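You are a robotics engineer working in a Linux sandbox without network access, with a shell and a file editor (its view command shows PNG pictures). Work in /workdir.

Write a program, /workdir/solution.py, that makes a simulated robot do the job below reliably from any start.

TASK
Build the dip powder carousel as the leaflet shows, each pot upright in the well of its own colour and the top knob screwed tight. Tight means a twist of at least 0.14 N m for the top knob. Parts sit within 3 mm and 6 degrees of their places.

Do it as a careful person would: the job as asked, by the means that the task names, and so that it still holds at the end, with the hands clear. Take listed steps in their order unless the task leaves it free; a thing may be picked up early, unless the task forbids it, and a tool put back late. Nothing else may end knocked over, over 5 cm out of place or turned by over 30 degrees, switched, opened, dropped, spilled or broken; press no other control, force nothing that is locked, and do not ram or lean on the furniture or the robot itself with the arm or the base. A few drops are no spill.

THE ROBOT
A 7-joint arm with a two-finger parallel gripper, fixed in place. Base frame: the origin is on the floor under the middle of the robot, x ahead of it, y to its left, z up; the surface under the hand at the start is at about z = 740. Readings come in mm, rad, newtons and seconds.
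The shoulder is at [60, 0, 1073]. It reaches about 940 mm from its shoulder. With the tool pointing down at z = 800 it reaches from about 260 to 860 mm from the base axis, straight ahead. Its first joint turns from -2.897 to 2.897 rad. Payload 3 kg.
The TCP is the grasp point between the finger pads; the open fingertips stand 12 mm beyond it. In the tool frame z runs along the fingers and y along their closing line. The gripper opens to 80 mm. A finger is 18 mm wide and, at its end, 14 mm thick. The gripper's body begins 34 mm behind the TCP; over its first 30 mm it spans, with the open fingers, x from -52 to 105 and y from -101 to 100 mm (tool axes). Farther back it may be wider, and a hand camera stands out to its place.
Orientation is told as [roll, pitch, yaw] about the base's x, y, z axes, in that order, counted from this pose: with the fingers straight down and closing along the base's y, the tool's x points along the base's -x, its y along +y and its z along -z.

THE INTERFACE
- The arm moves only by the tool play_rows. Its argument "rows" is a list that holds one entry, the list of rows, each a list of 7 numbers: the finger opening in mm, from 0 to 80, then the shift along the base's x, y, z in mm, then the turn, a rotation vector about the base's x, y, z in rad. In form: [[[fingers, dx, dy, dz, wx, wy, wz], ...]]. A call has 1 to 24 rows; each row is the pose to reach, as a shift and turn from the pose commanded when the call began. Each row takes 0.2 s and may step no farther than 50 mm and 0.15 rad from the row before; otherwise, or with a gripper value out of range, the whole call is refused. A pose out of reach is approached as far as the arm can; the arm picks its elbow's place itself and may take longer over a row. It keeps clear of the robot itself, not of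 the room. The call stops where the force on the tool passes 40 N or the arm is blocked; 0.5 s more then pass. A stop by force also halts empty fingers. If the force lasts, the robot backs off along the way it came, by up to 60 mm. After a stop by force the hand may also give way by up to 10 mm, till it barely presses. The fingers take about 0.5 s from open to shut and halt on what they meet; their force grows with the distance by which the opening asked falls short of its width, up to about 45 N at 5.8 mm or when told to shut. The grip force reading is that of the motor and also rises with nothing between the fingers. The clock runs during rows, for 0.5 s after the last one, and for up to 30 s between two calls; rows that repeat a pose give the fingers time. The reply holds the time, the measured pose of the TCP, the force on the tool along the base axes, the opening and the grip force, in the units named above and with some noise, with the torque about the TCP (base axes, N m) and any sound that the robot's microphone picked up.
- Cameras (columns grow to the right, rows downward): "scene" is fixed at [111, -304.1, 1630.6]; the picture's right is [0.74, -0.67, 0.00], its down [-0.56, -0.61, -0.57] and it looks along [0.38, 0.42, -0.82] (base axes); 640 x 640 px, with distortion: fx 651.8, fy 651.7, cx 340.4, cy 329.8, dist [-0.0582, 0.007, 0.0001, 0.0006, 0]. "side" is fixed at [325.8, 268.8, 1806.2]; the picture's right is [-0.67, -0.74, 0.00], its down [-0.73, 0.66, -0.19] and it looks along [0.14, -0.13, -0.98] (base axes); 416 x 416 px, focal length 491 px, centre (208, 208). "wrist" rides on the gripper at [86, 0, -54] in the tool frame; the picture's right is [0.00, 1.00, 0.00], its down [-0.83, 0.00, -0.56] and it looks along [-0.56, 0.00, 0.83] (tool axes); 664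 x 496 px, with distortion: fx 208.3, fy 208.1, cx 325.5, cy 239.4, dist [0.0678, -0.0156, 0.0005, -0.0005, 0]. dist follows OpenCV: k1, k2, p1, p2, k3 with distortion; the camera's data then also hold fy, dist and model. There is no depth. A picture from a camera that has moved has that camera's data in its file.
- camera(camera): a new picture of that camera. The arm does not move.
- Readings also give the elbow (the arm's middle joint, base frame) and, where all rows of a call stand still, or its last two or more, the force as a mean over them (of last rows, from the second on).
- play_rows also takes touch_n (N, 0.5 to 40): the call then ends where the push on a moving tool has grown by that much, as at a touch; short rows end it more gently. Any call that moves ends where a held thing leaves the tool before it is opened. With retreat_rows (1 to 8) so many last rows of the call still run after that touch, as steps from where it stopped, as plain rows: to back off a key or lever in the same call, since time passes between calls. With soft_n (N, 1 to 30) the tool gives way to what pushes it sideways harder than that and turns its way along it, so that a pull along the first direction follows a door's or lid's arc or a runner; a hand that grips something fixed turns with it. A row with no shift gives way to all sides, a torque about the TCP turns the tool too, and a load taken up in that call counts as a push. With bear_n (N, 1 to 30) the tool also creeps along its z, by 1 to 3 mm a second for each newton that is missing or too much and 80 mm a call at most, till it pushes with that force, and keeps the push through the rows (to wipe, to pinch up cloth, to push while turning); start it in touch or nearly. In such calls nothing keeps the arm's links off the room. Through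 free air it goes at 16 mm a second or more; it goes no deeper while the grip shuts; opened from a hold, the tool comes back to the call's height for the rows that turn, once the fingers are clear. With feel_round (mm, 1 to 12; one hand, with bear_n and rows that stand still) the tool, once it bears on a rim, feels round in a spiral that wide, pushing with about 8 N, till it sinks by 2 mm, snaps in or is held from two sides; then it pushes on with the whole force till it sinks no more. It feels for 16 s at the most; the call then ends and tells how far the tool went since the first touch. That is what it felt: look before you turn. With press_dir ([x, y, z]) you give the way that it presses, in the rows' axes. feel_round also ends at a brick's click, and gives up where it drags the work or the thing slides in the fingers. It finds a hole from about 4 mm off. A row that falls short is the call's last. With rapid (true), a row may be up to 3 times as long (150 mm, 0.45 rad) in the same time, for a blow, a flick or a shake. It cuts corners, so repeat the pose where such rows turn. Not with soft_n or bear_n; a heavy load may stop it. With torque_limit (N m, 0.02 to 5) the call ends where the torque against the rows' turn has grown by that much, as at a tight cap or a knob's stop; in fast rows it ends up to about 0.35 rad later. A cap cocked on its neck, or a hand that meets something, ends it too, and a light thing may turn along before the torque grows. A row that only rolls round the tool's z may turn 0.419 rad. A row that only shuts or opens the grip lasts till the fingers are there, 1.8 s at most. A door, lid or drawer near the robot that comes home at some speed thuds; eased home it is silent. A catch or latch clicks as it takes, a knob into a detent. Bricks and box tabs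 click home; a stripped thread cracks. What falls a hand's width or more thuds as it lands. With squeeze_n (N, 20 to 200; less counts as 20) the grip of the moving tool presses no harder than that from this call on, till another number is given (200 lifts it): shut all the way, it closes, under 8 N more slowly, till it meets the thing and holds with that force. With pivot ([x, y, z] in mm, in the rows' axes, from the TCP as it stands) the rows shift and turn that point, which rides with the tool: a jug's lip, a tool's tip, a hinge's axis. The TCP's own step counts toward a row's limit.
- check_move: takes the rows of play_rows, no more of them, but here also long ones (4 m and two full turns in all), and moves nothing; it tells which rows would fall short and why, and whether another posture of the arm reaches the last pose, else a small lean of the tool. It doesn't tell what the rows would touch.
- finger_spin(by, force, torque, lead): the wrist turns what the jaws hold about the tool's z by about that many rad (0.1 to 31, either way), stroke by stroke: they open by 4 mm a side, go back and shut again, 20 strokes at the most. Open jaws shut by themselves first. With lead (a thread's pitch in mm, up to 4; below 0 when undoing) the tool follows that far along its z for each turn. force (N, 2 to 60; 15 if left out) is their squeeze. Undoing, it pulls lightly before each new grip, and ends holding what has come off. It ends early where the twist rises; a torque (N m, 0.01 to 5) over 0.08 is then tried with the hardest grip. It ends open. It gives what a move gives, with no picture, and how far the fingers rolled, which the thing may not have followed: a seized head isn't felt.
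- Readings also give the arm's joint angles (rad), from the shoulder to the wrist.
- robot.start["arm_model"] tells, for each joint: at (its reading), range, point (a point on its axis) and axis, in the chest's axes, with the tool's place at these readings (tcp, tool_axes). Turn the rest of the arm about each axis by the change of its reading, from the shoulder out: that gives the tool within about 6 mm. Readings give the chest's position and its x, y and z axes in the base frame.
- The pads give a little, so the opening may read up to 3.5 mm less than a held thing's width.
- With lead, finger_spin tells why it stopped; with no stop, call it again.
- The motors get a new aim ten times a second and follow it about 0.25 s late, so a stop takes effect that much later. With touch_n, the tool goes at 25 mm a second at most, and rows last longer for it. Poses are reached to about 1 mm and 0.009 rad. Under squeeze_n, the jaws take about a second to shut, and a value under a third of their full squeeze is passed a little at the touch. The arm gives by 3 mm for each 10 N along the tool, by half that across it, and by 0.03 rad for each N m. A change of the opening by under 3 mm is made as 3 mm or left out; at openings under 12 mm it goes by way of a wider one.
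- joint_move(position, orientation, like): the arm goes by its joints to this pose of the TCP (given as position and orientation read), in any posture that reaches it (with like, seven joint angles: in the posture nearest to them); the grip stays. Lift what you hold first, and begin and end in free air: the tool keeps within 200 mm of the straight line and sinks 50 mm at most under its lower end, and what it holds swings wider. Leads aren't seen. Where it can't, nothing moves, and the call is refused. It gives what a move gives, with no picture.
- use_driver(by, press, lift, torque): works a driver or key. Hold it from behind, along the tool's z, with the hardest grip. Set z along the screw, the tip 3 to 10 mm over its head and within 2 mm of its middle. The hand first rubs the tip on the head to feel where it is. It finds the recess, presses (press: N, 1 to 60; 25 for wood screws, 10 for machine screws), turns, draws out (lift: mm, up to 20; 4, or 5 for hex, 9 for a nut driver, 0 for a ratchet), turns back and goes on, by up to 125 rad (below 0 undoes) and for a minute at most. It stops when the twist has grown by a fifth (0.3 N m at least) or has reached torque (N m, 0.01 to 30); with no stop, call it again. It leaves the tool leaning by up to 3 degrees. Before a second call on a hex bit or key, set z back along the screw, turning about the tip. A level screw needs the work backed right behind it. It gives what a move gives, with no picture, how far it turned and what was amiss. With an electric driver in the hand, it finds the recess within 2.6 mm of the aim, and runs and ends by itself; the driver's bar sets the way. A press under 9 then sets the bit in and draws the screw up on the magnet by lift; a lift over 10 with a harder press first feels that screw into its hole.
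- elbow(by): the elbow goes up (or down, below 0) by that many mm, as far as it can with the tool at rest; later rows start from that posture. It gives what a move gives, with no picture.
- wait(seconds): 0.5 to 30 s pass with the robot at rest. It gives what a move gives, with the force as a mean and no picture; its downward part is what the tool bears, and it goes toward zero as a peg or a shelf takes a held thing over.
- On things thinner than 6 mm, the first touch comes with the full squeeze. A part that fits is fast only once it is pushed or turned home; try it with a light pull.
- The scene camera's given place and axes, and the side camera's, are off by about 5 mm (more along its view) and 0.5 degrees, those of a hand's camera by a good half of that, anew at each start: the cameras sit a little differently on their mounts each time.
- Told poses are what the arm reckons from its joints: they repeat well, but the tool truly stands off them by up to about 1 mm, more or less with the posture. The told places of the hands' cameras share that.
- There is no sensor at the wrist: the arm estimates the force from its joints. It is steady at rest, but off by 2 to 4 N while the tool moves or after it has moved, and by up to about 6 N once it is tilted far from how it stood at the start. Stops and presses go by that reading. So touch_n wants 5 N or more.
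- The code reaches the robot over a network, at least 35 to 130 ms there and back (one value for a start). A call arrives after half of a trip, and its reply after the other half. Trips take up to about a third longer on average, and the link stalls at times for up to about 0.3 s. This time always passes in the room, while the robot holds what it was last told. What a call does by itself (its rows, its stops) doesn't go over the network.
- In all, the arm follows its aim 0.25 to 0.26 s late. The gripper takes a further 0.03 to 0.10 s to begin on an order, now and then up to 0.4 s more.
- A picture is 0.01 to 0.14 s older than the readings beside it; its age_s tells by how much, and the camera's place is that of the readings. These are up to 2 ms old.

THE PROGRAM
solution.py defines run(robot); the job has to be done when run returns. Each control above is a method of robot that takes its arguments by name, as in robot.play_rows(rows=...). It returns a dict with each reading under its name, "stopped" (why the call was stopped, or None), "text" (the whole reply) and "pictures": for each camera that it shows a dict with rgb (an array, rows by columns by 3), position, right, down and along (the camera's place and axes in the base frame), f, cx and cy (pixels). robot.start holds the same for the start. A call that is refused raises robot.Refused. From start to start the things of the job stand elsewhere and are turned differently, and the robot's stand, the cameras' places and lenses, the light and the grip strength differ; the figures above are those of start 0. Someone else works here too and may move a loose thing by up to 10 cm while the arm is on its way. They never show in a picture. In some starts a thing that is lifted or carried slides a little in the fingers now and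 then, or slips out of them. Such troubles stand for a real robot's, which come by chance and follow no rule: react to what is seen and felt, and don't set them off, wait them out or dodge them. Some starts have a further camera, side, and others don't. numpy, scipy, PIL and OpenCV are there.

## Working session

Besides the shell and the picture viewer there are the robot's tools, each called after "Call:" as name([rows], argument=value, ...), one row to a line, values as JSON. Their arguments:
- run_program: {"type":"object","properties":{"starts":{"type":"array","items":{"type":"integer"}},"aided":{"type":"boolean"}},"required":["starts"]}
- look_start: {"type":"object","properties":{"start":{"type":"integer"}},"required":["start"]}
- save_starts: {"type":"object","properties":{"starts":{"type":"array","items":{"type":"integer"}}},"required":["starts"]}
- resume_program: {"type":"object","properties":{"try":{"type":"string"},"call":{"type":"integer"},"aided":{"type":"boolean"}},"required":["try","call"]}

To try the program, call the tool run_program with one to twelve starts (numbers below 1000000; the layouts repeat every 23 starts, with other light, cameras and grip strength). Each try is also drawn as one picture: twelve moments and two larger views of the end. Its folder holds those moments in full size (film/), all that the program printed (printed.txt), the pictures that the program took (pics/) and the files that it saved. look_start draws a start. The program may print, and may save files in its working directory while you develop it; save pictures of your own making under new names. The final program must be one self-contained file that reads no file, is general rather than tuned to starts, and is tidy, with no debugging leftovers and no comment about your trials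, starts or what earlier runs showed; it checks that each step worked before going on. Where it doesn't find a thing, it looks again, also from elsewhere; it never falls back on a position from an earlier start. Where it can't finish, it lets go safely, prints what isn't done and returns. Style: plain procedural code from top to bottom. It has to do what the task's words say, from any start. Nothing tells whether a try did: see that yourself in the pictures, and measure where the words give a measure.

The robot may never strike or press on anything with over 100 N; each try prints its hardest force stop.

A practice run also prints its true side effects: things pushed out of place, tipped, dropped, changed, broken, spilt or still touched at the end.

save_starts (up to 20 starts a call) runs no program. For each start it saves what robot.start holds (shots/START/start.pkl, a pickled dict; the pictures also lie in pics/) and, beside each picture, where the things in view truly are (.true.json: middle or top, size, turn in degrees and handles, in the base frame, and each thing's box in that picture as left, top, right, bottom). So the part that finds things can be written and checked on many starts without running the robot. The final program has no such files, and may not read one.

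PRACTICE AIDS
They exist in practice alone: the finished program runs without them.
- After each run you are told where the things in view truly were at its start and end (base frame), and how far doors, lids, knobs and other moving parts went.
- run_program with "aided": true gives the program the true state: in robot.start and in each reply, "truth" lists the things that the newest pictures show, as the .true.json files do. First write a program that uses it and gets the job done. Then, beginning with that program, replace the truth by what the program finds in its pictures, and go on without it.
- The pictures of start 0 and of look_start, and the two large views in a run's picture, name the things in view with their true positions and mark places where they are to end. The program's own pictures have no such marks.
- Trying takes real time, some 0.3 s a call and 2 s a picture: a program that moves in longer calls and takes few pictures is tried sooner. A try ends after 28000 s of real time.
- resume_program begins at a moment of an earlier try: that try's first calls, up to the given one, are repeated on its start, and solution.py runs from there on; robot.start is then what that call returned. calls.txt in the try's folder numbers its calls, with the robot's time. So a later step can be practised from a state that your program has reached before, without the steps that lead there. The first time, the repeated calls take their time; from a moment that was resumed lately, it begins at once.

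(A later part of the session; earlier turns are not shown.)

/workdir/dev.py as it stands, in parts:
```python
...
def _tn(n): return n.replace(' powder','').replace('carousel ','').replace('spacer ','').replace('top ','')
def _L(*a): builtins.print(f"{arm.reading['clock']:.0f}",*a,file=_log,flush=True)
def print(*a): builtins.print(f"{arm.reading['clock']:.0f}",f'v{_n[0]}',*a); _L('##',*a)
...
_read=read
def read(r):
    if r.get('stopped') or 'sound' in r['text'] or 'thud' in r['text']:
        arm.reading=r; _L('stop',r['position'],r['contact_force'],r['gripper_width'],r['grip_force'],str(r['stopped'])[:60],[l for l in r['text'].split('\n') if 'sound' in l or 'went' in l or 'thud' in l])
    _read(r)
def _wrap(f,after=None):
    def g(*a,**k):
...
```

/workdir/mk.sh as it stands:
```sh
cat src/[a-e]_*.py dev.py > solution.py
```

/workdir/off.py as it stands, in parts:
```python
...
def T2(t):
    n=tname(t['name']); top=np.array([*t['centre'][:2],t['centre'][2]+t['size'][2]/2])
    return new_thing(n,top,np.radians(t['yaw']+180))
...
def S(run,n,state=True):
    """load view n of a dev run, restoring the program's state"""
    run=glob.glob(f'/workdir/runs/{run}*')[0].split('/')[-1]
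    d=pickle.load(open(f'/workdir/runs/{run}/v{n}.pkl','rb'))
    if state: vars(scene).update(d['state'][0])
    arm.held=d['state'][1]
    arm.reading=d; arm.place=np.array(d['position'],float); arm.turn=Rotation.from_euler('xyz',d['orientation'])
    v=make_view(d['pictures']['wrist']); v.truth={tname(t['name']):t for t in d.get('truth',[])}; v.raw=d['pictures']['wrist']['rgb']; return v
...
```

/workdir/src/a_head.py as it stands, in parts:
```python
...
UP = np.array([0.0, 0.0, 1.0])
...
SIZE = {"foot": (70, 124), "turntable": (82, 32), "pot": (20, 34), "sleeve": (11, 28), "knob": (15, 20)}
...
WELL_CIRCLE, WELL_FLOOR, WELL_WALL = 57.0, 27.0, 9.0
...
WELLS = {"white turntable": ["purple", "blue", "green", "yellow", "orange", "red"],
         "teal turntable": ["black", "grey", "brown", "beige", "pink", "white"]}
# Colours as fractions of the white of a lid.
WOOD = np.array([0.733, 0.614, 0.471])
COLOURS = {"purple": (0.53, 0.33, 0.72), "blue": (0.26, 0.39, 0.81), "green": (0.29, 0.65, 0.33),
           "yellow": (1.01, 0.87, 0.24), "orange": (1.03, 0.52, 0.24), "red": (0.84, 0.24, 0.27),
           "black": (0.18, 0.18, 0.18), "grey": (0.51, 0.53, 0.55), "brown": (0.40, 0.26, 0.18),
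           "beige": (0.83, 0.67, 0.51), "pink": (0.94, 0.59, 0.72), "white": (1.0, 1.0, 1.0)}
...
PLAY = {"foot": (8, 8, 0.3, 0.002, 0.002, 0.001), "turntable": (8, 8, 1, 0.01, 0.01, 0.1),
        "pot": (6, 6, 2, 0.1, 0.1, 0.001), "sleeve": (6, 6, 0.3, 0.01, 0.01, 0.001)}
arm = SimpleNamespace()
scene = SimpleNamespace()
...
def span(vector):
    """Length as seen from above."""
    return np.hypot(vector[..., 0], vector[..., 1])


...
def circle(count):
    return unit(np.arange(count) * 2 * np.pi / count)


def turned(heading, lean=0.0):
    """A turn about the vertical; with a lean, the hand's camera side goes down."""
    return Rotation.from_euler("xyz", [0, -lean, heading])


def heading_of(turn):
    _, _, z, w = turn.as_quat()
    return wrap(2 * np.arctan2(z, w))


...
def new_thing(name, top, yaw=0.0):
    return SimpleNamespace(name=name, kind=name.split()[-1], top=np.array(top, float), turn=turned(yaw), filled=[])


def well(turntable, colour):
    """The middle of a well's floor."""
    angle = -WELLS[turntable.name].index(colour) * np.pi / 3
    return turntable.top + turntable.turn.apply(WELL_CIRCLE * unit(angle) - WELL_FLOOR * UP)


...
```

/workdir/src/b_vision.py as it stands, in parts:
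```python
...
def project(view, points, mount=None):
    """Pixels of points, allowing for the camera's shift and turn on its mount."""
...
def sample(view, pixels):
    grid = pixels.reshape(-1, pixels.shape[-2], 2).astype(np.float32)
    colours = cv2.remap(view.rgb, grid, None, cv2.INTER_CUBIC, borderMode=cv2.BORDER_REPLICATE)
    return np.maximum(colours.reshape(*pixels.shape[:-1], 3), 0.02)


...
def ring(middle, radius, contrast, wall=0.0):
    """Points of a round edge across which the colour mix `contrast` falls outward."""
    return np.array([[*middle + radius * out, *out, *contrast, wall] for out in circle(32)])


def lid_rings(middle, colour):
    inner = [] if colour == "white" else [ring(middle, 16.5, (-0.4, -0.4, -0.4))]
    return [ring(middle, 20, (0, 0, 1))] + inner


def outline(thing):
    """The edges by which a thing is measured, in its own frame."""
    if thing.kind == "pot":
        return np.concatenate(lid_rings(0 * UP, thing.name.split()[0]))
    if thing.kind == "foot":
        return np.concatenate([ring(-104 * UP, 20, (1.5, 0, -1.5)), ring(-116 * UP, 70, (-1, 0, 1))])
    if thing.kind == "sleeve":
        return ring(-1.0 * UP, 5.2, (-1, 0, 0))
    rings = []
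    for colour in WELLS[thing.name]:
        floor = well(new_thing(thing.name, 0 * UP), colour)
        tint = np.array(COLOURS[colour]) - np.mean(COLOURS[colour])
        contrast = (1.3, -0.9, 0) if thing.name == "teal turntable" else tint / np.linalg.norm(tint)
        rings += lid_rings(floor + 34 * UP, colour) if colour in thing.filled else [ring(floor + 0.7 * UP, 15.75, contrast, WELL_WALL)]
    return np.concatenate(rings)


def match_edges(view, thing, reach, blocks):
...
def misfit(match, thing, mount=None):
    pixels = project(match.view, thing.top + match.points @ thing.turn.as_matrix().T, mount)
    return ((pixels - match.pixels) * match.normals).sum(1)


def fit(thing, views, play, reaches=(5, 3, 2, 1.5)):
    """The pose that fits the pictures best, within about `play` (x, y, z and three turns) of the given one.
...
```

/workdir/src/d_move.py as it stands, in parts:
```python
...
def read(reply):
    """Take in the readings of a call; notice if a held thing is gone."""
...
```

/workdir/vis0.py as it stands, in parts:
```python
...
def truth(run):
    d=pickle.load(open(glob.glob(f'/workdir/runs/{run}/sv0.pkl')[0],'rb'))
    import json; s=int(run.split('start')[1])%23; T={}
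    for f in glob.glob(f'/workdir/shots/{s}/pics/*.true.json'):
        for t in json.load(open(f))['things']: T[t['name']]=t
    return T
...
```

View /workdir/tmp/a.png

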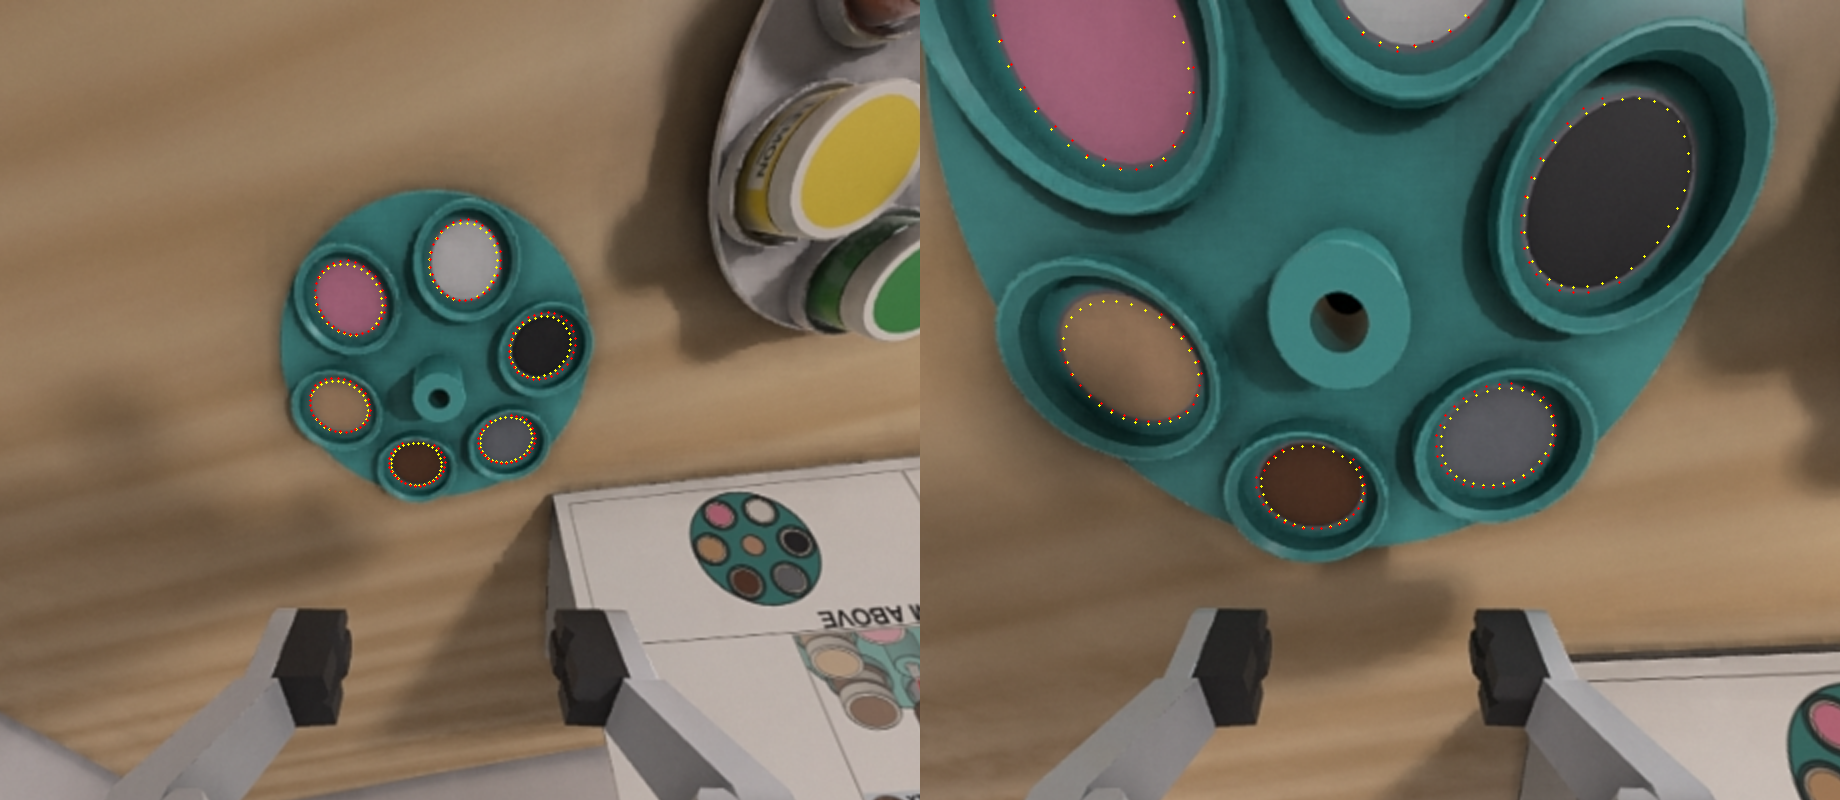

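```bash
cd /workdir && cat > t9.py <<'EOF'
from off import *
for n in (20,21,22,58,69,70,72,73,74,75):
    v=S('017',n)
    for nm in WELLS:
        if nm not in v.truth: continue
        t=T2(v.truth[nm])
        if span(t.top-v.eye)>200: continue
        t.filled=scene.things[nm].filled if nm in scene.things else []
        if t.filled: continue
        f=fit(t,[v],(3,3,.01,.001,.001,.05),(3,2,2)); m=f.matches[0]
        if len(m.points)<60: continue
        e=-misfit(m,f); out=[]
        for c in WELLS[nm]:
            w=well(new_thing(nm,0*UP),c); s=span(m.points-w)<17
            out.append(f'{c[:3]} {np.median(e[s]):.2f}({s.sum()})' if s.sum() else '-')
        print(n,nm[:5],int(v.eye[2]-t.top[2]+27),*out)
EOF
python t9.py
```

```text
Traceback (most recent call last):
  File "/workdir/t9.py", line 3, in <module>
    v=S('017',n)
  File "/workdir/off.py", line 31, in S
    v=make_view(d['pictures']['wrist']); v.truth={tname(t['name']):t for t in d.get('truth',[])}; v.raw=d['pictures']['wrist']['rgb']; return v
  File "<string>", line 130, in make_view
NameError: name 'held_thing' is not defined. Did you mean: 'new_thing'?
```

```bash
cd /workdir && sed -i 's/\[a-c\]_/[a-e]_/' off.py && python t9.py
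```

```text
21 white 196 pur 0.03(32) blu 0.01(27) gre -0.24(21) - ora -0.20(21) red -0.14(27)
22 white 114 pur 0.12(25) blu -0.00(19) - - - red -0.16(19)
58 teal  222 bla 1.34(29) gre 0.70(29) bro 0.69(27) bei 0.42(32) pin 0.55(32) whi 0.60(32)
69 teal  224 bla 1.46(32) gre 0.87(32) bro 0.90(27) bei 0.47(32) pin 0.51(32) whi 0.63(32)
70 teal  111 bla 0.75(16) gre 0.38(1) bro 0.48(12) bei 0.04(15) pin 0.68(32) whi 0.85(29)
72 teal  144 bla 0.65(18) gre 0.29(16) bro 0.21(20) bei 0.15(23) pin 0.75(32) whi 0.34(26)
75 teal  144 bla 0.80(18) gre 0.14(9) bro 0.15(18) bei 0.01(21) pin 0.67(30) whi 0.54(28)
```

```bash
cd /workdir && cat > t9.py <<'EOF'
from off import *
import off
src=open('src/b_vision.py').read()
def test(expr):
    exec(src.replace("(1.3, -0.9, 0) if",expr+" if"),vars(off))
    print(expr)
    for n in (58,59,69,70,72,74,75):
        v=S('017',n); nm='teal turntable'
        t=T2(v.truth[nm]); t.filled=[]
        f=off.fit(t,[v],(3,3,.01,.001,.001,.05),(3,2,2)); m=f.matches[0]
        e=-misfit(m,f); out=[]
        for c in WELLS[nm]:
            w=well(new_thing(nm,0*UP),c); s=span(m.points-w)<17
            out.append(f'{c[:3]} {np.median(e[s]):.2f}({s.sum()})' if s.sum() else '-')
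        g=off.fit(t,[v],PLAY['turntable'],(8,5,3,2,1.5))
        print(n,int(v.eye[2]-t.top[2]+27),*out,g.top-t.top,round(g.support,2))
v=S('017',58); t=T2(v.truth['teal turntable'])
print(np.median(sample(v,project(v,t.top-27*UP+25*circle(16))),0), np.median(sample(v,project(v,well(t,'white')+8*circle(16))),0),np.median(sample(v,project(v,well(t,'white')+18*circle(16))),0))
test("(1.3, -0.9, 0)")
test("(lambda d:d/np.linalg.norm(d))(np.array(COLOURS[colour])-(0.27,0.58,0.56))")
test("(lambda d:d/np.linalg.norm(d))(np.array(COLOURS[colour])-(0.24,0.52,0.50))")
EOF
python t9.py
```

```text
[0.22 0.46 0.45] [0.71 0.72 0.71] [0.18 0.37 0.36]
(1.3, -0.9, 0)
58 222 bla 1.34(29) gre 0.70(29) bro 0.69(27) bei 0.42(32) pin 0.55(32) whi 0.60(32) [-1.    1.08  2.78] 0.77
59 111 bla 0.18(15) gre 0.35(16) bro 0.38(24) bei 0.29(23) pin 0.38(20) whi 0.15(8) [-0.05  0.69  1.11] 0.56
69 224 bla 1.46(32) gre 0.87(32) bro 0.90(27) bei 0.47(32) pin 0.51(32) whi 0.63(32) [-1.19  0.7   2.63] 0.78
70 111 bla 0.75(16) gre 0.38(1) bro 0.48(12) bei 0.04(15) pin 0.68(32) whi 0.85(29) [-0.9   0.37  1.35] 0.77
72 144 bla 0.65(18) gre 0.29(16) bro 0.21(20) bei 0.15(23) pin 0.75(32) whi 0.34(26) [-0.36  0.5   2.03] 0.78
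74 42 - - - - - - [0. 0. 0.] 0.0
75 144 bla 0.80(18) gre 0.14(9) bro 0.15(18) bei 0.01(21) pin 0.67(30) whi 0.54(28) [-1.1   0.57  1.86] 0.77
(lambda d:d/np.linalg.norm(d))(np.array(COLOURS[colour])-(0.27,0.58,0.56))
58 222 bla -0.05(32) gre 1.07(29) bro -0.03(27) bei 0.25(32) pin 0.41(32) whi 0.33(32) [-0.44  1.    0.71] 0.9
59 111 bla 0.32(32) gre 1.65(22) bro -0.04(27) bei 0.33(32) pin 0.34(18) whi 0.37(8) [-0.55  0.26  0.14] 0.77
69 224 bla -0.06(32) gre 1.02(31) bro -0.02(27) bei 0.24(32) pin 0.36(32) whi 0.29(32) [-0.71  0.79  0.37] 0.88
70 111 bla 0.16(25) - bro 0.14(13) bei 0.26(15) pin 0.47(31) whi 0.43(32) [-0.64  0.57  0.36] 0.97
72 144 bla 0.05(32) gre 1.42(22) bro 0.06(21) bei 0.34(23) pin 0.54(32) whi 0.44(32) [-0.01  0.71  0.6 ] 0.84
74 42 - - - - - - [0. 0. 0.] 0.0
75 144 bla 0.01(32) gre 1.51(8) bro -0.08(19) bei 0.11(21) pin 0.30(30) whi 0.34(32) [-0.68  0.51  0.17] 0.94
(lambda d:d/np.linalg.norm(d))(np.array(COLOURS[colour])-(0.24,0.52,0.50))
58 222 bla -0.04(32) gre 0.50(26) bro -0.01(27) bei 0.24(32) pin 0.40(32) whi 0.34(32) [-0.25  1.11  0.56] 0.9
59 111 bla 0.33(32) gre 1.55(25) bro 0.00(27) bei 0.32(32) pin 0.33(18) whi 0.39(8) [-0.56  0.27  0.13] 0.77
69 224 bla -0.08(32) gre 0.66(31) bro -0.02(27) bei 0.22(32) pin 0.35(32) whi 0.30(32) [-0.51  0.94  0.18] 0.89
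70 111 bla 0.16(25) - bro 0.14(13) bei 0.23(15) pin 0.44(31) whi 0.43(32) [-0.64  0.57  0.35] 0.97
72 144 bla 0.04(32) gre 1.50(22) bro 0.07(21) bei 0.31(23) pin 0.51(32) whi 0.44(32) [0.01 0.73 0.57] 0.85
74 42 - - - - - - [0. 0. 0.] 0.0
75 144 bla 0.01(32) gre 1.60(8) bro -0.07(19) bei 0.10(21) pin 0.27(30) whi 0.34(32) [-0.67  0.55  0.17] 0.96
```

```bash
cd /workdir && sed -i '/^test(/d' t9.py && cat >> t9.py <<'EOF'
test("(lambda d:d/np.linalg.norm(d))(np.array(COLOURS[colour])-(0.31,0.65,0.63))")
test("(lambda d:d/np.linalg.norm(d))(np.array(COLOURS[colour])-(0.29,0.6,0.58)) if colour!='grey' else (0.6,-0.6,-0.5)")
test("(lambda d:d/np.linalg.norm(d))(np.array(COLOURS[colour])-(0.29,0.6,0.58)) if colour!='grey' else (1.3,-.9,0)")
EOF
python t9.py | grep -v "^74"
```

```text
[0.22 0.46 0.45] [0.71 0.72 0.71] [0.18 0.37 0.36]
(lambda d:d/np.linalg.norm(d))(np.array(COLOURS[colour])-(0.31,0.65,0.63))
58 222 bla -0.05(32) gre 0.88(28) bro -0.06(27) bei 0.28(32) pin 0.44(32) whi 0.33(32) [-0.48  0.96  0.72] 0.93
59 111 bla 0.38(32) gre 1.49(17) bro -0.07(27) bei 0.36(32) pin 0.33(19) whi 0.28(8) [-0.55  0.22  0.16] 0.78
69 224 bla -0.07(32) gre 0.82(30) bro -0.00(27) bei 0.25(32) pin 0.40(32) whi 0.29(32) [-0.77  0.72  0.39] 0.93
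70 111 bla 0.15(25) - bro 0.14(13) bei 0.32(15) pin 0.51(32) whi 0.43(32) [-0.64  0.57  0.37] 0.97
72 144 bla 0.04(32) gre 1.06(21) bro 0.05(21) bei 0.36(23) pin 0.55(32) whi 0.44(32) [-0.05  0.65  0.67] 0.91
75 144 bla 0.00(32) gre 1.13(8) bro -0.07(19) bei 0.13(21) pin 0.33(30) whi 0.35(32) [-0.69  0.52  0.19] 0.96
(lambda d:d/np.linalg.norm(d))(np.array(COLOURS[colour])-(0.29,0.6,0.58)) if colour!='grey' else (0.6,-0.6,-0.5)
58 222 bla -0.04(32) gre 0.43(22) bro -0.06(27) bei 0.26(32) pin 0.43(32) whi 0.31(32) [-0.45  0.95  0.65] 0.94
59 111 bla 0.36(32) gre 0.86(20) bro -0.02(27) bei 0.31(32) pin 0.36(19) whi 0.27(8) [-0.57  0.19  0.16] 0.83
69 224 bla -0.08(32) gre 0.42(25) bro 0.00(27) bei 0.23(32) pin 0.39(32) whi 0.28(32) [-0.75  0.71  0.33] 0.91
70 111 bla 0.16(25) - bro 0.14(13) bei 0.27(15) pin 0.47(31) whi 0.43(32) [-0.64  0.57  0.36] 0.97
72 144 bla 0.06(32) gre 0.57(16) bro 0.07(21) bei 0.32(23) pin 0.54(32) whi 0.43(32) [-0.03  0.65  0.61] 0.93
75 144 bla 0.01(32) gre 0.47(7) bro -0.08(19) bei 0.10(21) pin 0.31(30) whi 0.35(32) [-0.68  0.5   0.17] 0.99
(lambda d:d/np.linalg.norm(d))(np.array(COLOURS[colour])-(0.29,0.6,0.58)) if colour!='grey' else (1.3,-.9,0)
58 222 bla -0.05(32) gre 0.96(29) bro -0.03(27) bei 0.25(32) pin 0.42(32) whi 0.33(32) [-0.45  1.    0.71] 0.94
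59 111 bla 0.37(32) gre 1.67(20) bro -0.07(27) bei 0.33(32) pin 0.33(19) whi 0.32(8) [-0.56  0.23  0.15] 0.76
69 224 bla -0.06(32) gre 0.86(32) bro -0.01(27) bei 0.24(32) pin 0.37(32) whi 0.29(32) [-0.72  0.78  0.35] 0.92
70 111 bla 0.16(25) - bro 0.14(13) bei 0.27(15) pin 0.47(31) whi 0.43(32) [-0.64  0.57  0.36] 0.97
72 144 bla 0.04(32) gre 1.27(22) bro 0.06(21) bei 0.34(23) pin 0.54(32) whi 0.44(32) [-0.03  0.68  0.62] 0.87
75 144 bla 0.00(32) gre 1.28(8) bro -0.07(19) bei 0.10(21) pin 0.31(30) whi 0.34(32) [-0.68  0.51  0.17] 0.96
```

```bash
cd /workdir && python - <<'EOF'
import re
p='src/b_vision.py'; s=open(p).read()
old=s[s.index("    rings = []\n    for colour in WELLS[thing.name]:"):s.index("    return np.concatenate(rings)")]
new='''    rings = []
    for colour in WELLS[thing.name]:
        floor = well(new_thing(thing.name, 0 * UP), colour)
        tint = np.array(COLOURS[colour]) - (TEAL if thing.name == "teal turntable" else np.mean(COLOURS[colour]))
        if colour in thing.filled:
            rings += lid_rings(floor + 34 * UP, colour)
        elif np.linalg.norm(tint) > 0.26:
            rings.append(ring(floor + 0.7 * UP, 15.75, tint / np.linalg.norm(tint), WELL_WALL))
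'''
s=s.replace(old,new); open(p,'w').write(s)
p='src/a_head.py'; s=open(p).read()
s=s.replace("WOOD = np.array([0.733, 0.614, 0.471])","WOOD, TEAL = np.array([0.733, 0.614, 0.471]), np.array([0.31, 0.65, 0.63])"); open(p,'w').write(s)
p='dev.py'; s=open(p).read()
s=s.replace("""    _read(r)
""","""    h=arm.held
    try: _read(r)
    finally:
        T={_tn(t['name']):t for t in r.get('truth',[])}
        if h and h.name in T:
            t=T[h.name]; c=arm.place+arm.turn.apply(h.top)-(arm.turn*h.turn).apply(UP)*SIZE[h.kind][1]/2
            e=np.r_[turned(-heading_of(arm.turn)).apply(t['centre']-c),t['tilt']/2]
            if _E[0]!=h.name or np.abs(e-_E[1]).max()>2: _L('HELD',h.name,arm.place,'err',e[:3],'tilt',t['tilt'],'w',r['gripper_width']); _E[:]=h.name,e
_E=[None,0]
""")
open(p,'w').write(s)
EOF
python -c "
from off import *
for c in COLOURS: print(c, np.linalg.norm(np.array(COLOURS[c])-np.mean(COLOURS[c])).round(2), np.linalg.norm(COLOURS[c]-TEAL).round(2))"; sh mk.sh
```

```text
purple 0.28 0.4
blue 0.41 0.32
green 0.28 0.3
yellow 0.58 0.83
orange 0.57 0.83
red 0.48 0.76
black 0.0 0.66
grey 0.03 0.25
brown 0.16 0.6
beige 0.23 0.53
pink 0.25 0.64
white 0.0 0.86
```

Call:
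run_program(starts=[1,2,3,4,5,6], aided=true)

```text
start 1: the program ran to its end; ended at 1161 s after 583 calls; force stops 0; side effects: none; picture: runs/018_start1/film.png
truly, at the start (base frame, mm): carousel foot middle [560.0, 465.0, 802.0], turned -123.0 degrees; red powder pot middle [293.0, 576.0, 763.0], turned 113.0 degrees; orange powder pot middle [268.0, 425.0, 763.0], turned -45.0 degrees; yellow powder pot middle [148.0, 627.0, 757.0], turned -146.0 degrees; green powder pot middle [177.0, 515.0, 763.0], turned -45.0 degrees; blue powder pot middle [434.0, 547.0, 763.0], turned 122.0 degrees; purple powder pot middle [267.0, 514.0, 763.0], turned -45.0 degrees; white turntable middle [531.0, 235.0, 756.0], turned -46.0 degrees; white powder pot middle [347.0, 438.0, 761.0], turned -159.0 degrees; pink powder pot middle [354.0, 602.0, 763.0], turned -45.0 degrees; beige powder pot middle [223.0, 470.0, 763.0], turned -45.0 degrees; brown powder pot middle [339.0, 529.0, 763.0], turned -81.0 degrees; grey powder pot middle [205.0, 700.0, 757.0], turned 33.0 degrees; black powder pot middle [243.0, 615.0, 763.0], turned 51.0 degrees; teal turntable middle [702.0, 322.0, 756.0], turned -45.0 degrees; spacer sleeve middle [333.0, 706.0, 760.0], turned -139.0 degrees
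truly, at the end (base frame, mm): carousel foot middle [560.0, 465.0, 802.0], turned -123.0 degrees; red powder pot middle [504.0, 454.0, 782.0], turned 117.0 degrees; orange powder pot middle [541.0, 411.0, 782.0], turned -58.0 degrees; yellow powder pot middle [597.0, 423.0, 782.0], turned -129.0 degrees; green powder pot middle [615.0, 477.0, 782.0], turned 56.0 degrees; blue powder pot middle [577.0, 519.0, 782.0], turned -42.0 degrees; purple powder pot middle [523.0, 508.0, 782.0], turned -165.0 degrees; white turntable middle [560.0, 465.0, 776.0], turned -48.0 degrees; white powder pot middle [503.0, 455.0, 842.0], turned -115.0 degrees; pink powder pot middle [540.0, 411.0, 842.0], turned -132.0 degrees; beige powder pot middle [596.0, 422.0, 842.0], turned -77.0 degrees; brown powder pot middle [616.0, 476.0, 842.0], turned -42.0 degrees; grey powder pot middle [578.0, 519.0, 842.0], turned -63.0 degrees; black powder pot middle [522.0, 509.0, 842.0], turned 15.0 degrees; teal turntable middle [560.0, 465.0, 836.0], turned -50.0 degrees; spacer sleeve middle [560.0, 465.0, 806.0], turned -164.0 degrees
105 v16 white turntable: it is not where it was
373 v49 yellow pot: there is no room to set it in
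1160 v114 The carousel is built.

start 2: the program ran to its end; ended at 1425 s after 755 calls; force stops 0; side effects: none; picture: runs/018_start2/film.png
truly, at the start (base frame, mm): carousel foot middle [490.0, 515.0, 802.0], turned 19.0 degrees; red powder pot middle [275.0, 593.0, 763.0], turned -45.0 degrees; orange powder pot middle [233.0, 460.0, 763.0], turned -45.0 degrees; yellow powder pot middle [59.0, 619.0, 757.0], turned -7.0 degrees; green powder pot middle [179.0, 598.0, 763.0], turned 124.0 degrees; blue powder pot middle [364.0, 592.0, 763.0], turned -45.0 degrees; purple powder pot middle [231.0, 549.0, 763.0], turned -45.0 degrees; white turntable middle [547.0, 219.0, 756.0], turned -42.0 degrees; white powder pot middle [276.0, 504.0, 763.0], turned -45.0 degrees; pink powder pot middle [319.0, 637.0, 763.0], turned -45.0 degrees; beige powder pot middle [187.0, 506.0, 763.0], turned -45.0 degrees; brown powder pot middle [320.0, 548.0, 763.0], turned -45.0 degrees; grey powder pot middle [241.0, 716.0, 761.0], turned 58.0 degrees; black powder pot middle [230.0, 639.0, 763.0], turned -45.0 degrees; teal turntable middle [670.0, 365.0, 756.0], turned -49.0 degrees; spacer sleeve middle [461.0, 696.0, 754.0], turned 146.0 degrees
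truly, at the end (base frame, mm): carousel foot middle [490.0, 516.0, 802.0], turned 19.0 degrees; red powder pot middle [436.0, 497.0, 782.0], turned -117.0 degrees; orange powder pot middle [479.0, 460.0, 782.0], turned -55.0 degrees; yellow powder pot middle [533.0, 478.0, 782.0], turned 41.0 degrees; green powder pot middle [544.0, 534.0, 782.0], turned -175.0 degrees; blue powder pot middle [501.0, 571.0, 782.0], turned 129.0 degrees; purple powder pot middle [448.0, 553.0, 782.0], turned -179.0 degrees; white turntable middle [490.0, 516.0, 776.0], turned -41.0 degrees; white powder pot middle [436.0, 498.0, 842.0], turned -4.0 degrees; pink powder pot middle [478.0, 461.0, 842.0], turned 124.0 degrees; beige powder pot middle [532.0, 478.0, 842.0], turned -72.0 degrees; brown powder pot middle [545.0, 533.0, 842.0], turned 26.0 degrees; grey powder pot middle [502.0, 572.0, 842.0], turned -107.0 degrees; black powder pot middle [448.0, 555.0, 842.0], turned -70.0 degrees; teal turntable middle [490.0, 516.0, 836.0], turned -42.0 degrees; spacer sleeve middle [490.0, 516.0, 806.0], turned 135.0 degrees
274 v32 green pot: there is no room to set it in
321 v34 green pot: it slipped out of the fingers
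722 v84 grey pot: the well's floor is not to be felt
770 v86 grey pot: it slipped out of the fingers
854 v99 grey pot: the well's floor is not to be felt
1063 v123 pink pot: it does not sit in its well
1104 v129 pink pot: it does not sit in its well
1425 v145 The carousel is built.

start 3: the program ran to its end; ended at 1155 s after 576 calls; force stops 0; side effects: none; picture: runs/018_start3/film.png
truly, at the start (base frame, mm): carousel foot middle [531.0, 397.0, 802.0], turned 141.0 degrees; red powder pot middle [310.0, 487.0, 763.0], turned -45.0 degrees; orange powder pot middle [268.0, 354.0, 763.0], turned -45.0 degrees; yellow powder pot middle [320.0, 629.0, 763.0], turned -118.0 degrees; green powder pot middle [179.0, 469.0, 763.0], turned -15.0 degrees; blue powder pot middle [400.0, 486.0, 763.0], turned -45.0 degrees; purple powder pot middle [267.0, 443.0, 763.0], turned -45.0 degrees; white turntable middle [552.0, 147.0, 756.0], turned -43.0 degrees; white powder pot middle [352.0, 381.0, 762.0], turned -162.0 degrees; pink powder pot middle [346.0, 543.0, 763.0], turned 53.0 degrees; beige powder pot middle [223.0, 400.0, 763.0], turned -45.0 degrees; brown powder pot middle [441.0, 521.0, 763.0], turned -134.0 degrees; grey powder pot middle [104.0, 518.0, 757.0], turned -162.0 degrees; black powder pot middle [265.0, 532.0, 763.0], turned -45.0 degrees; teal turntable middle [723.0, 247.0, 756.0], turned -41.0 degrees; spacer sleeve middle [420.0, 696.0, 754.0], turned 7.0 degrees
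truly, at the end (base frame, mm): carousel foot middle [531.0, 396.0, 802.0], turned 141.0 degrees; red powder pot middle [476.0, 386.0, 782.0], turned -118.0 degrees; orange powder pot middle [513.0, 343.0, 782.0], turned -65.0 degrees; yellow powder pot middle [569.0, 352.0, 782.0], turned -58.0 degrees; green powder pot middle [588.0, 406.0, 782.0], turned 99.0 degrees; blue powder pot middle [551.0, 450.0, 782.0], turned 147.0 degrees; purple powder pot middle [496.0, 440.0, 782.0], turned -167.0 degrees; white turntable middle [532.0, 396.0, 776.0], turned -49.0 degrees; white powder pot middle [475.0, 388.0, 842.0], turned -117.0 degrees; pink powder pot middle [510.0, 344.0, 842.0], turned -31.0 degrees; beige powder pot middle [567.0, 352.0, 842.0], turned -76.0 degrees; brown powder pot middle [588.0, 404.0, 842.0], turned 10.0 degrees; grey powder pot middle [553.0, 449.0, 842.0], turned 93.0 degrees; black powder pot middle [496.0, 441.0, 842.0], turned -75.0 degrees; teal turntable middle [532.0, 396.0, 836.0], turned -52.0 degrees; spacer sleeve middle [531.0, 396.0, 806.0], turned -7.0 degrees
884 v100 knob: it slipped out of the fingers
1155 v113 The carousel is built.

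start 4: the program ran to its end; ended at 1101 s after 554 calls; force stops 0; side effects: none; picture: runs/018_start4/film.png
truly, at the start (base frame, mm): carousel foot middle [516.0, -9.0, 802.0], turned -173.0 degrees; red powder pot middle [464.0, 225.0, 763.0], turned -90.0 degrees; orange powder pot middle [344.0, 128.0, 763.0], turned 95.0 degrees; yellow powder pot middle [586.0, 394.0, 757.0], turned 74.0 degrees; green powder pot middle [402.0, 296.0, 763.0], turned -58.0 degrees; blue powder pot middle [526.0, 161.0, 763.0], turned -90.0 degrees; purple powder pot middle [402.0, 225.0, 763.0], turned -90.0 degrees; white turntable middle [392.0, -197.0, 756.0], turned -83.0 degrees; white powder pot middle [402.0, 161.0, 763.0], turned -90.0 degrees; pink powder pot middle [526.0, 225.0, 763.0], turned -90.0 degrees; beige powder pot middle [330.0, 187.0, 763.0], turned 177.0 degrees; brown powder pot middle [464.0, 161.0, 763.0], turned -90.0 degrees; grey powder pot middle [349.0, 381.0, 757.0], turned -80.0 degrees; black powder pot middle [464.0, 289.0, 763.0], turned -90.0 degrees; teal turntable middle [585.0, -205.0, 756.0], turned -90.0 degrees; spacer sleeve middle [600.0, 239.0, 760.0], turned 79.0 degrees
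truly, at the end (base frame, mm): carousel foot middle [516.0, -9.0, 802.0], turned -173.0 degrees; red powder pot middle [467.0, 19.0, 782.0], turned -170.0 degrees; orange powder pot middle [466.0, -37.0, 782.0], turned 70.0 degrees; yellow powder pot middle [515.0, -67.0, 782.0], turned 135.0 degrees; green powder pot middle [565.0, -39.0, 782.0], turned 45.0 degrees; blue powder pot middle [566.0, 18.0, 782.0], turned 79.0 degrees; purple powder pot middle [517.0, 47.0, 782.0], turned 134.0 degrees; white turntable middle [516.0, -9.0, 776.0], turned -90.0 degrees; white powder pot middle [471.0, 24.0, 842.0], turned -62.0 degrees; pink powder pot middle [464.0, -32.0, 842.0], turned 176.0 degrees; beige powder pot middle [509.0, -66.0, 842.0], turned 134.0 degrees; brown powder pot middle [562.0, -44.0, 842.0], turned -9.0 degrees; grey powder pot middle [568.0, 13.0, 842.0], turned 161.0 degrees; black powder pot middle [522.0, 47.0, 842.0], turned -132.0 degrees; teal turntable middle [516.0, -9.0, 836.0], turned -97.0 degrees; spacer sleeve middle [516.0, -9.0, 806.0], turned 65.0 degrees
328 v38 yellow pot: it slipped out of the fingers
1100 v112 The carousel is built.

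start 5: the program crashed; ended at 459 s after 247 calls; force stops 0; side effects: none; picture: runs/018_start5/film.png
truly, at the start (base frame, mm): carousel foot middle [383.0, 405.0, 802.0], turned -73.0 degrees; red powder pot middle [204.0, 523.0, 763.0], turned -45.0 degrees; orange powder pot middle [162.0, 390.0, 763.0], turned -45.0 degrees; yellow powder pot middle [22.0, 583.0, 757.0], turned 150.0 degrees; green powder pot middle [104.0, 541.0, 763.0], turned 104.0 degrees; blue powder pot middle [293.0, 521.0, 763.0], turned -45.0 degrees; purple powder pot middle [161.0, 479.0, 763.0], turned -45.0 degrees; white turntable middle [462.0, 165.0, 756.0], turned -36.0 degrees; white powder pot middle [206.0, 433.0, 763.0], turned -45.0 degrees; pink powder pot middle [248.0, 566.0, 763.0], turned -45.0 degrees; beige powder pot middle [117.0, 435.0, 763.0], turned -45.0 degrees; brown powder pot middle [250.0, 477.0, 763.0], turned -45.0 degrees; grey powder pot middle [193.0, 709.0, 757.0], turned 90.0 degrees; black powder pot middle [101.0, 645.0, 757.0], turned -130.0 degrees; teal turntable middle [594.0, 304.0, 756.0], turned -45.0 degrees; spacer sleeve middle [364.0, 634.0, 754.0], turned 130.0 degrees
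truly, at the end (base frame, mm): carousel foot middle [383.0, 405.0, 802.0], turned -73.0 degrees; red powder pot middle [204.0, 523.0, 763.0], turned -45.0 degrees; orange powder pot middle [414.0, 165.0, 757.0], turned -146.0 degrees; yellow powder pot middle [374.0, 349.0, 782.0], turned 138.0 degrees; green powder pot middle [428.0, 368.0, 782.0], turned 159.0 degrees; blue powder pot middle [437.0, 424.0, 782.0], turned 69.0 degrees; purple powder pot middle [394.0, 461.0, 782.0], turned 125.0 degrees; white turntable middle [384.0, 405.0, 776.0], turned -99.0 degrees; white powder pot middle [206.0, 433.0, 763.0], turned -45.0 degrees; pink powder pot middle [248.0, 566.0, 763.0], turned -45.0 degrees; beige powder pot middle [117.0, 435.0, 763.0], turned -45.0 degrees; brown powder pot middle [250.0, 477.0, 763.0], turned -45.0 degrees; grey powder pot middle [193.0, 709.0, 757.0], turned 90.0 degrees; black powder pot middle [101.0, 645.0, 757.0], turned -130.0 degrees; teal turntable middle [594.0, 304.0, 756.0], turned -45.0 degrees; spacer sleeve middle [364.0, 634.0, 754.0], turned 130.0 degrees
128 v16 white turntable: it slipped out of the fingers
450 v55 orange pot: there is no room to set it in
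Traceback (most recent call last):
  File "solution.py", line 1060, in run
    fit_part(name)
    ~~~~~~~~^^^^^^
  File "solution.py", line 1104, in g
    _L('>',f.__name__,*[x for x in a if isinstance(x,(str,float,int))]); o=f(*a,**k)
                                                                           ~^^^^^^^^
  File "solution.py", line 927, in fit_pot
    pose = carry_over(lambda: goal(arm.held))
  File "solution.py", line 839, in carry_over
    require(pose, "there is no room to set it in")
    ~~~~~~~^^^^^^^^^^^^^^^^^^^^^^^^^^^^^^^^^^^^^^^
  File "solution.py", line 499, in require
    raise RuntimeError(trouble)
RuntimeError: there is no room to set it in

During handling of the above exception, another exception occurred:

Traceback (most recent call last):
  File "solution.py", line 1064, in run
    free_hand()
    ~~~~~~~~~^^
  File "solution.py", line 1036, in free_hand
    set_aside()
    ~~~~~~~~~^^
  File "solution.py", line 1104, in g
    _L('>',f.__name__,*[x for x in a if isinstance(x,(str,float,int))]); o=f(*a,**k)
                                                                           ~^^^^^^^^
  File "solution.py", line 828, in set_aside
    require(creep(pose.place + 20 * UP, pose.turn), "the spot to put it down is taken")
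            ~~~~~^^^^^^^^^^^^^^^^^^^^^^^^^^^^^^^^^
  File "solution.py", line 564, in creep
    return glide(place, turn, step, touch_n=7)
  File "solution.py", line 553, in glide
    return play(poses, **options)
  File "solution.py", line 529, in play
    read(arm.robot.play_rows(rows=[np.array(rows).tolist()], **options))
    ~~~~^^^^^^^^^^^^^^^^^^^^^^^^^^^^^^^^^^^^^^^^^^^^^^^^^^^^^^^^^^^^^^^^
  File "solution.py", line 1094, in read
    try: _read(r)
         ~~~~~^^^
  File "solution.py", line 508, in read
    raise RuntimeError("it slipped out of the fingers")
RuntimeError: it slipped out of the fingers

start 6: the program ran to its end; ended at 1260 s after 632 calls; force stops 0; side effects: none; picture: runs/018_start6/film.png
truly, at the start (base frame, mm): carousel foot middle [380.0, 522.0, 802.0], turned -60.0 degrees; red powder pot middle [204.0, 664.0, 763.0], turned -45.0 degrees; orange powder pot middle [193.0, 494.0, 760.0], turned -21.0 degrees; yellow powder pot middle [16.0, 713.0, 757.0], turned -120.0 degrees; green powder pot middle [176.0, 839.0, 757.0], turned -149.0 degrees; blue powder pot middle [293.0, 663.0, 763.0], turned -45.0 degrees; purple powder pot middle [161.0, 620.0, 763.0], turned -45.0 degrees; white turntable middle [439.0, 319.0, 756.0], turned -45.0 degrees; white powder pot middle [206.0, 575.0, 763.0], turned -45.0 degrees; pink powder pot middle [248.0, 708.0, 763.0], turned -45.0 degrees; beige powder pot middle [117.0, 576.0, 763.0], turned -45.0 degrees; brown powder pot middle [250.0, 619.0, 763.0], turned -45.0 degrees; grey powder pot middle [115.0, 665.0, 763.0], turned -45.0 degrees; black powder pot middle [145.0, 755.0, 761.0], turned 4.0 degrees; teal turntable middle [596.0, 428.0, 756.0], turned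 -51.0 degrees; spacer sleeve middle [226.0, 756.0, 760.0], turned -135.0 degrees
truly, at the end (base frame, mm): carousel foot middle [380.0, 522.0, 802.0], turned -60.0 degrees; red powder pot middle [330.0, 496.0, 782.0], turned -130.0 degrees; orange powder pot middle [378.0, 466.0, 782.0], turned -8.0 degrees; yellow powder pot middle [429.0, 492.0, 782.0], turned -65.0 degrees; green powder pot middle [431.0, 549.0, 782.0], turned 141.0 degrees; blue powder pot middle [383.0, 579.0, 782.0], turned 129.0 degrees; purple powder pot middle [333.0, 553.0, 782.0], turned -168.0 degrees; white turntable middle [380.0, 523.0, 776.0], turned -32.0 degrees; white powder pot middle [330.0, 497.0, 842.0], turned 35.0 degrees; pink powder pot middle [378.0, 466.0, 842.0], turned -123.0 degrees; beige powder pot middle [428.0, 492.0, 842.0], turned -73.0 degrees; brown powder pot middle [432.0, 548.0, 842.0], turned 34.0 degrees; grey powder pot middle [384.0, 580.0, 842.0], turned -133.0 degrees; black powder pot middle [334.0, 555.0, 842.0], turned -24.0 degrees; teal turntable middle [381.0, 523.0, 836.0], turned -33.0 degrees; spacer sleeve middle [381.0, 523.0, 806.0], turned -153.0 degrees
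290 v32 green pot: it has to be gripped another way
502 v52 red pot: it is not where it was
820 v90 brown pot: the well's floor is not to be felt
1260 v118 The carousel is built.
```

```bash
cd /workdir && for i in 1 2 3 4 5 6; do echo "== $i"; awk '/HELD/{ if ($3==last) print; last=$3; next} /##/{print} /thud|sound/{print}' runs/018_start$i/log.txt | cut -c1-150; done
```

```text
== 1
105 ## white turntable: it is not where it was
373 ## yellow pot: there is no room to set it in
914 HELD white pot [502.6 453.1 852.6] err [ 1.4 -1.2 -1.5] tilt 0 w 38.2
1160 ## The carousel is built.
== 2
274 ## green pot: there is no room to set it in
317 HELD green pot [515.2 190.2 778.8] err [ 0.4 -0.  -7.2] tilt 0 w 37.8
321 stop [478.0, 413.3, 915.1] [-0.6, -0.4, 1.1] 36.0 0.0 stopped in row 7: the held thing left the tool; the commande ['heard: thud']
321 HELD green pot [478.  413.3 915.1] err [  -7.1  -58.4 -148.5] tilt 0 w 36.0
321 ## green pot: it slipped out of the fingers
380 HELD green pot [492.5 357.6 778.8] err [-2.1  0.2 -0.7] tilt 0 w 38.2
714 HELD grey pot [502.  572.5 915.8] err [-0.5 -0.7 -0.2] tilt 0 w 38.5
722 ## grey pot: the well's floor is not to be felt
770 stop [449.3, 303.2, 914.9] [0.4, -0.8, 1.1] 35.8 0.1 stopped in row 4: the held thing left the tool; the commande ['heard: thud']
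770 HELD grey pot [449.3 303.2 914.9] err [  26.3  -45.9 -147.9] tilt 0 w 35.8
770 ## grey pot: it slipped out of the fingers
834 HELD grey pot [480.9 262.  777.7] err [-1.9  0.3  0.8] tilt 0 w 38.2
854 ## grey pot: the well's floor is not to be felt
1063 ## pink pot: it does not sit in its well
1104 ## pink pot: it does not sit in its well
1425 ## The carousel is built.
== 3
808 HELD white pot [476.8 388.4 915.2] err [1.3 0.7 1.8] tilt 3 w 38.8
884 ## knob: it slipped out of the fingers
1155 ## The carousel is built.
== 4
328 stop [585.6, 392.3, 914.5] [-0.2, 0.6, -1.2] 35.3 0.1 stopped in row 8: the held thing left the tool; the commande ['heard: thud']
328 HELD yellow pot [585.6 392.3 914.5] err [   0.    56.  -147.8] tilt 0 w 35.3
328 ## yellow pot: it slipped out of the fingers
389 HELD yellow pot [551.5 436.7 779.3] err [ 0.5 -0.2 -1.2] tilt 0 w 38.3
1100 ## The carousel is built.
== 5
128 stop [459.8, 165.1, 915.3] [0.1, -0.1, -0.9] 0.0 19.0 stopped in row 8: the held thing left the tool; the commande ['heard: thud']
128 HELD white turntable [459.8 165.1 915.3] err [   2.    -0.9 -146.5] tilt 0 w 0.0
128 ## white turntable: it slipped out of the fingers
192 HELD white turntable [461.4 165.7 781.2] err [ 1.   0.  -0.5] tilt 0 w 25.9
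450 ## orange pot: there is no room to set it in
459 HELD orange pot [416.1 164.6 824. ] err [ -1.4   0.  -56.5] tilt 0 w 36.0
== 6
290 ## green pot: it has to be gripped another way
462 HELD orange pot [330.8 496.8 915.4] err [ 0.4  0.1 -0.4] tilt 1 w 38.7
502 ## red pot: it is not where it was
717 HELD black pot [331.6 553.8 914.8] err [ 0.9  0.5 -0.9] tilt 2 w 38.5
820 ## brown pot: the well's floor is not to be felt
1260 ## The carousel is built.
```

```bash
cd /workdir && w(){ awk -v a=$2 -v b=$3 '$1+0>=a && $1+0<=b' runs/018_start$1/log.txt | cut -c1-165; echo; }; w 1 345 373; w 2 250 274; w 2 700 722; w 2 1040 1063;  w 2 1085 1104; w 3 850 890; w 5 425 450; w 6 805 820
```

```text
345 look 46 [542.3 410.2 823.1] 
348 look 47 [542.  410.1 915.3] 
348    white turntable err [-0.8 -0.  -0.2] tilt 0 0 yaw -0.1 sup 0.89
348 > fit_pot yellow pot
352 look 48 [147.5 627.2 914.7] 
359 look 49 [147.5 627.6 795.3] 
367    yellow pot err [-1.  -0.9  1.1] tilt 1 0 yaw  sup 0.84
367    grip twist 0 lean 0.1 q [ 1.1  0.7  0.3  1.9 -0.4  0.4  0.3]
369    width 38.4 14.8
371 HELD yellow pot [146.7 627.1 780.3] err [ 0.7  0.6 -1.4] tilt 0 w 38.4
373 ## yellow pot: there is no room to set it in
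373 > set_aside

251 look 31 [178.2 598.5 914.6] 
260 look 32 [178.5 598.8 801.1] 
268    green pot err [-0.2  0.9  0.1] tilt 1 0 yaw  sup 0.95
268    grip twist 0 lean 0.1 q [ 0.9  0.7  0.4  2.  -0.6  0.4  0.4]
270    width 38.2 14.6
272 HELD green pot [179.5 599.5 785.2] err [-1.6  0.1  0.1] tilt 0 w 38.2
274 ## green pot: there is no room to set it in
274 > set_aside

702    grey pot err [-0.2  1.5 -0.6] tilt 12 12 yaw  sup 0.95
702    grip twist 0 lean 0 q [ 1.2  1.1  0.3  1.1 -0.5  1.1  0.3]
704    width 38.5 18.2
706 HELD grey pot [237.1 720.8 782.5] err [-0.7 -0.5 -0.2] tilt 12 w 38.5
714 HELD grey pot [502.  572.5 915.8] err [-0.5 -0.7 -0.2] tilt 0 w 38.5
714 look 83 [502.  572.5 915.8] held err [-0.5 -0.7 -0.2] tilt 0
714    teal turntable err [-0.2  0.8 -0.4] tilt 1 0 yaw 0.5 sup 0.98
717 look 84 [500.1 571.7 894.4] held err [-0.6 -0.9  0.2] tilt 0
717    teal turntable err [-0.1  0.5 -0.5] tilt 1 0 yaw 0.5 sup 0.97
722 ## grey pot: the well's floor is not to be felt
722 > set_aside

1040 HELD pink pot [318.8 637.8 784.5] err [-0.9 -0.3 -0.3] tilt 0 w 38.2
1046 look 120 [481.5 460.8 915. ] held err [-0.6 -0.7  0.2] tilt 0
1046    teal turntable err [-0.4  0.9  0.4] tilt 0 1 yaw 0.6 sup 0.94
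1050 look 121 [481.5 460.6 894. ] held err [-0.6 -0.6  0.2] tilt 1
1050    teal turntable err [-0.5  0.7  0.8] tilt 0 1 yaw 0.5 sup 0.96
1058 stop [481.7, 461.3, 851.6] [0.0, 0.2, 3.3] 38.2 17.9 stopped in row 14: the force on the tool changed by as much  []
1058 > release 45
1061 look 122 [481.7 461.3 880.9] 
1063 look 123 [481.9 461.1 915.3] 
1063    teal turntable err [-0.1  1.5 -0. ] tilt 1 0 yaw 0.8 sup 0.91
1063 ## pink pot: it does not sit in its well

1087 look 126 [481.8 460.9 915.3] held err [-0.8 -0.8  0. ] tilt 0
1087    teal turntable err [-0.4  1.2  0.3] tilt 0 0 yaw 0.2 sup 0.94
1092 look 127 [480.3 461.  893.7] held err [-1.4  0.   0.6] tilt 0
1092    teal turntable err [-0.3  1.   0.7] tilt 1 0 yaw 0.0 sup 0.97
1100 stop [480.4, 461.0, 850.8] [-0.8, -1.5, 2.2] 38.2 17.5 stopped in row 14: the force on the tool changed by as much  []
1100 > release 45
1103 look 128 [480.2 461.1 880.1] 
1104 look 129 [480.4 461.2 915.3] 
1104    teal turntable err [-0.1  1.8 -0.3] tilt 0 0 yaw 0.5 sup 0.89
1104 ## pink pot: it does not sit in its well

867 stop [507.2, 146.1, 761.7] [0.1, -0.7, -1.1] 28.4 30.4 stopped in row 10: the force on the tool changed by as much  []
867 > release
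876 look 100 [507.1 146.  792. ] 
881    grip twist 56 lean 0 q [-0.1  0.5  0.3  2.4 -0.5  0.3 -0.6]
883    width 28.6 30.0
884 stop [505.8, 146.0, 832.4] [-1.0, 0.0, -2.0] 0.0 21.1 stopped in row 4: the held thing left the tool; the commande []
884 ## knob: it slipped out of the fingers
888 > survey
890 look 101 [ 505.6  227.7 1020.6] 

426 look 53 [373.5 348.5 915.1] 
426    white turntable err [-1.6 -0.   0.3] tilt 0 0 yaw -0.5 sup 0.92
426 > fit_pot orange pot
429 look 54 [160.4 390.3 915.2] 
436 look 55 [161.  391.  801.8] 
444    orange pot err [-1.3 -0.1  0.4] tilt 1 0 yaw  sup 0.9
444    grip twist 10 lean 0.1 q [ 1.   0.4  0.2  2.7 -0.7  0.   0.4]
446    width 38.9 13.4
448 HELD orange pot [160.2 390.  785.1] err [-0.4  0.1 -0.6] tilt 0 w 38.9
450 ## orange pot: there is no room to set it in
450 > set_aside

811 look 89 [429.8 548.8 914.7] held err [ 0.8 -0.1 -0.5] tilt 1
811    teal turntable err [0.5 0.2 1.4] tilt 1 2 yaw 0.2 sup 1.0
813 look 90 [431.1 548.3 894.1] held err [0.5 0.4 0.1] tilt 0
813    teal turntable err [0.3 0.4 1. ] tilt 1 2 yaw 0.2 sup 1.0
820 ## brown pot: the well's floor is not to be felt
820 > set_aside
```

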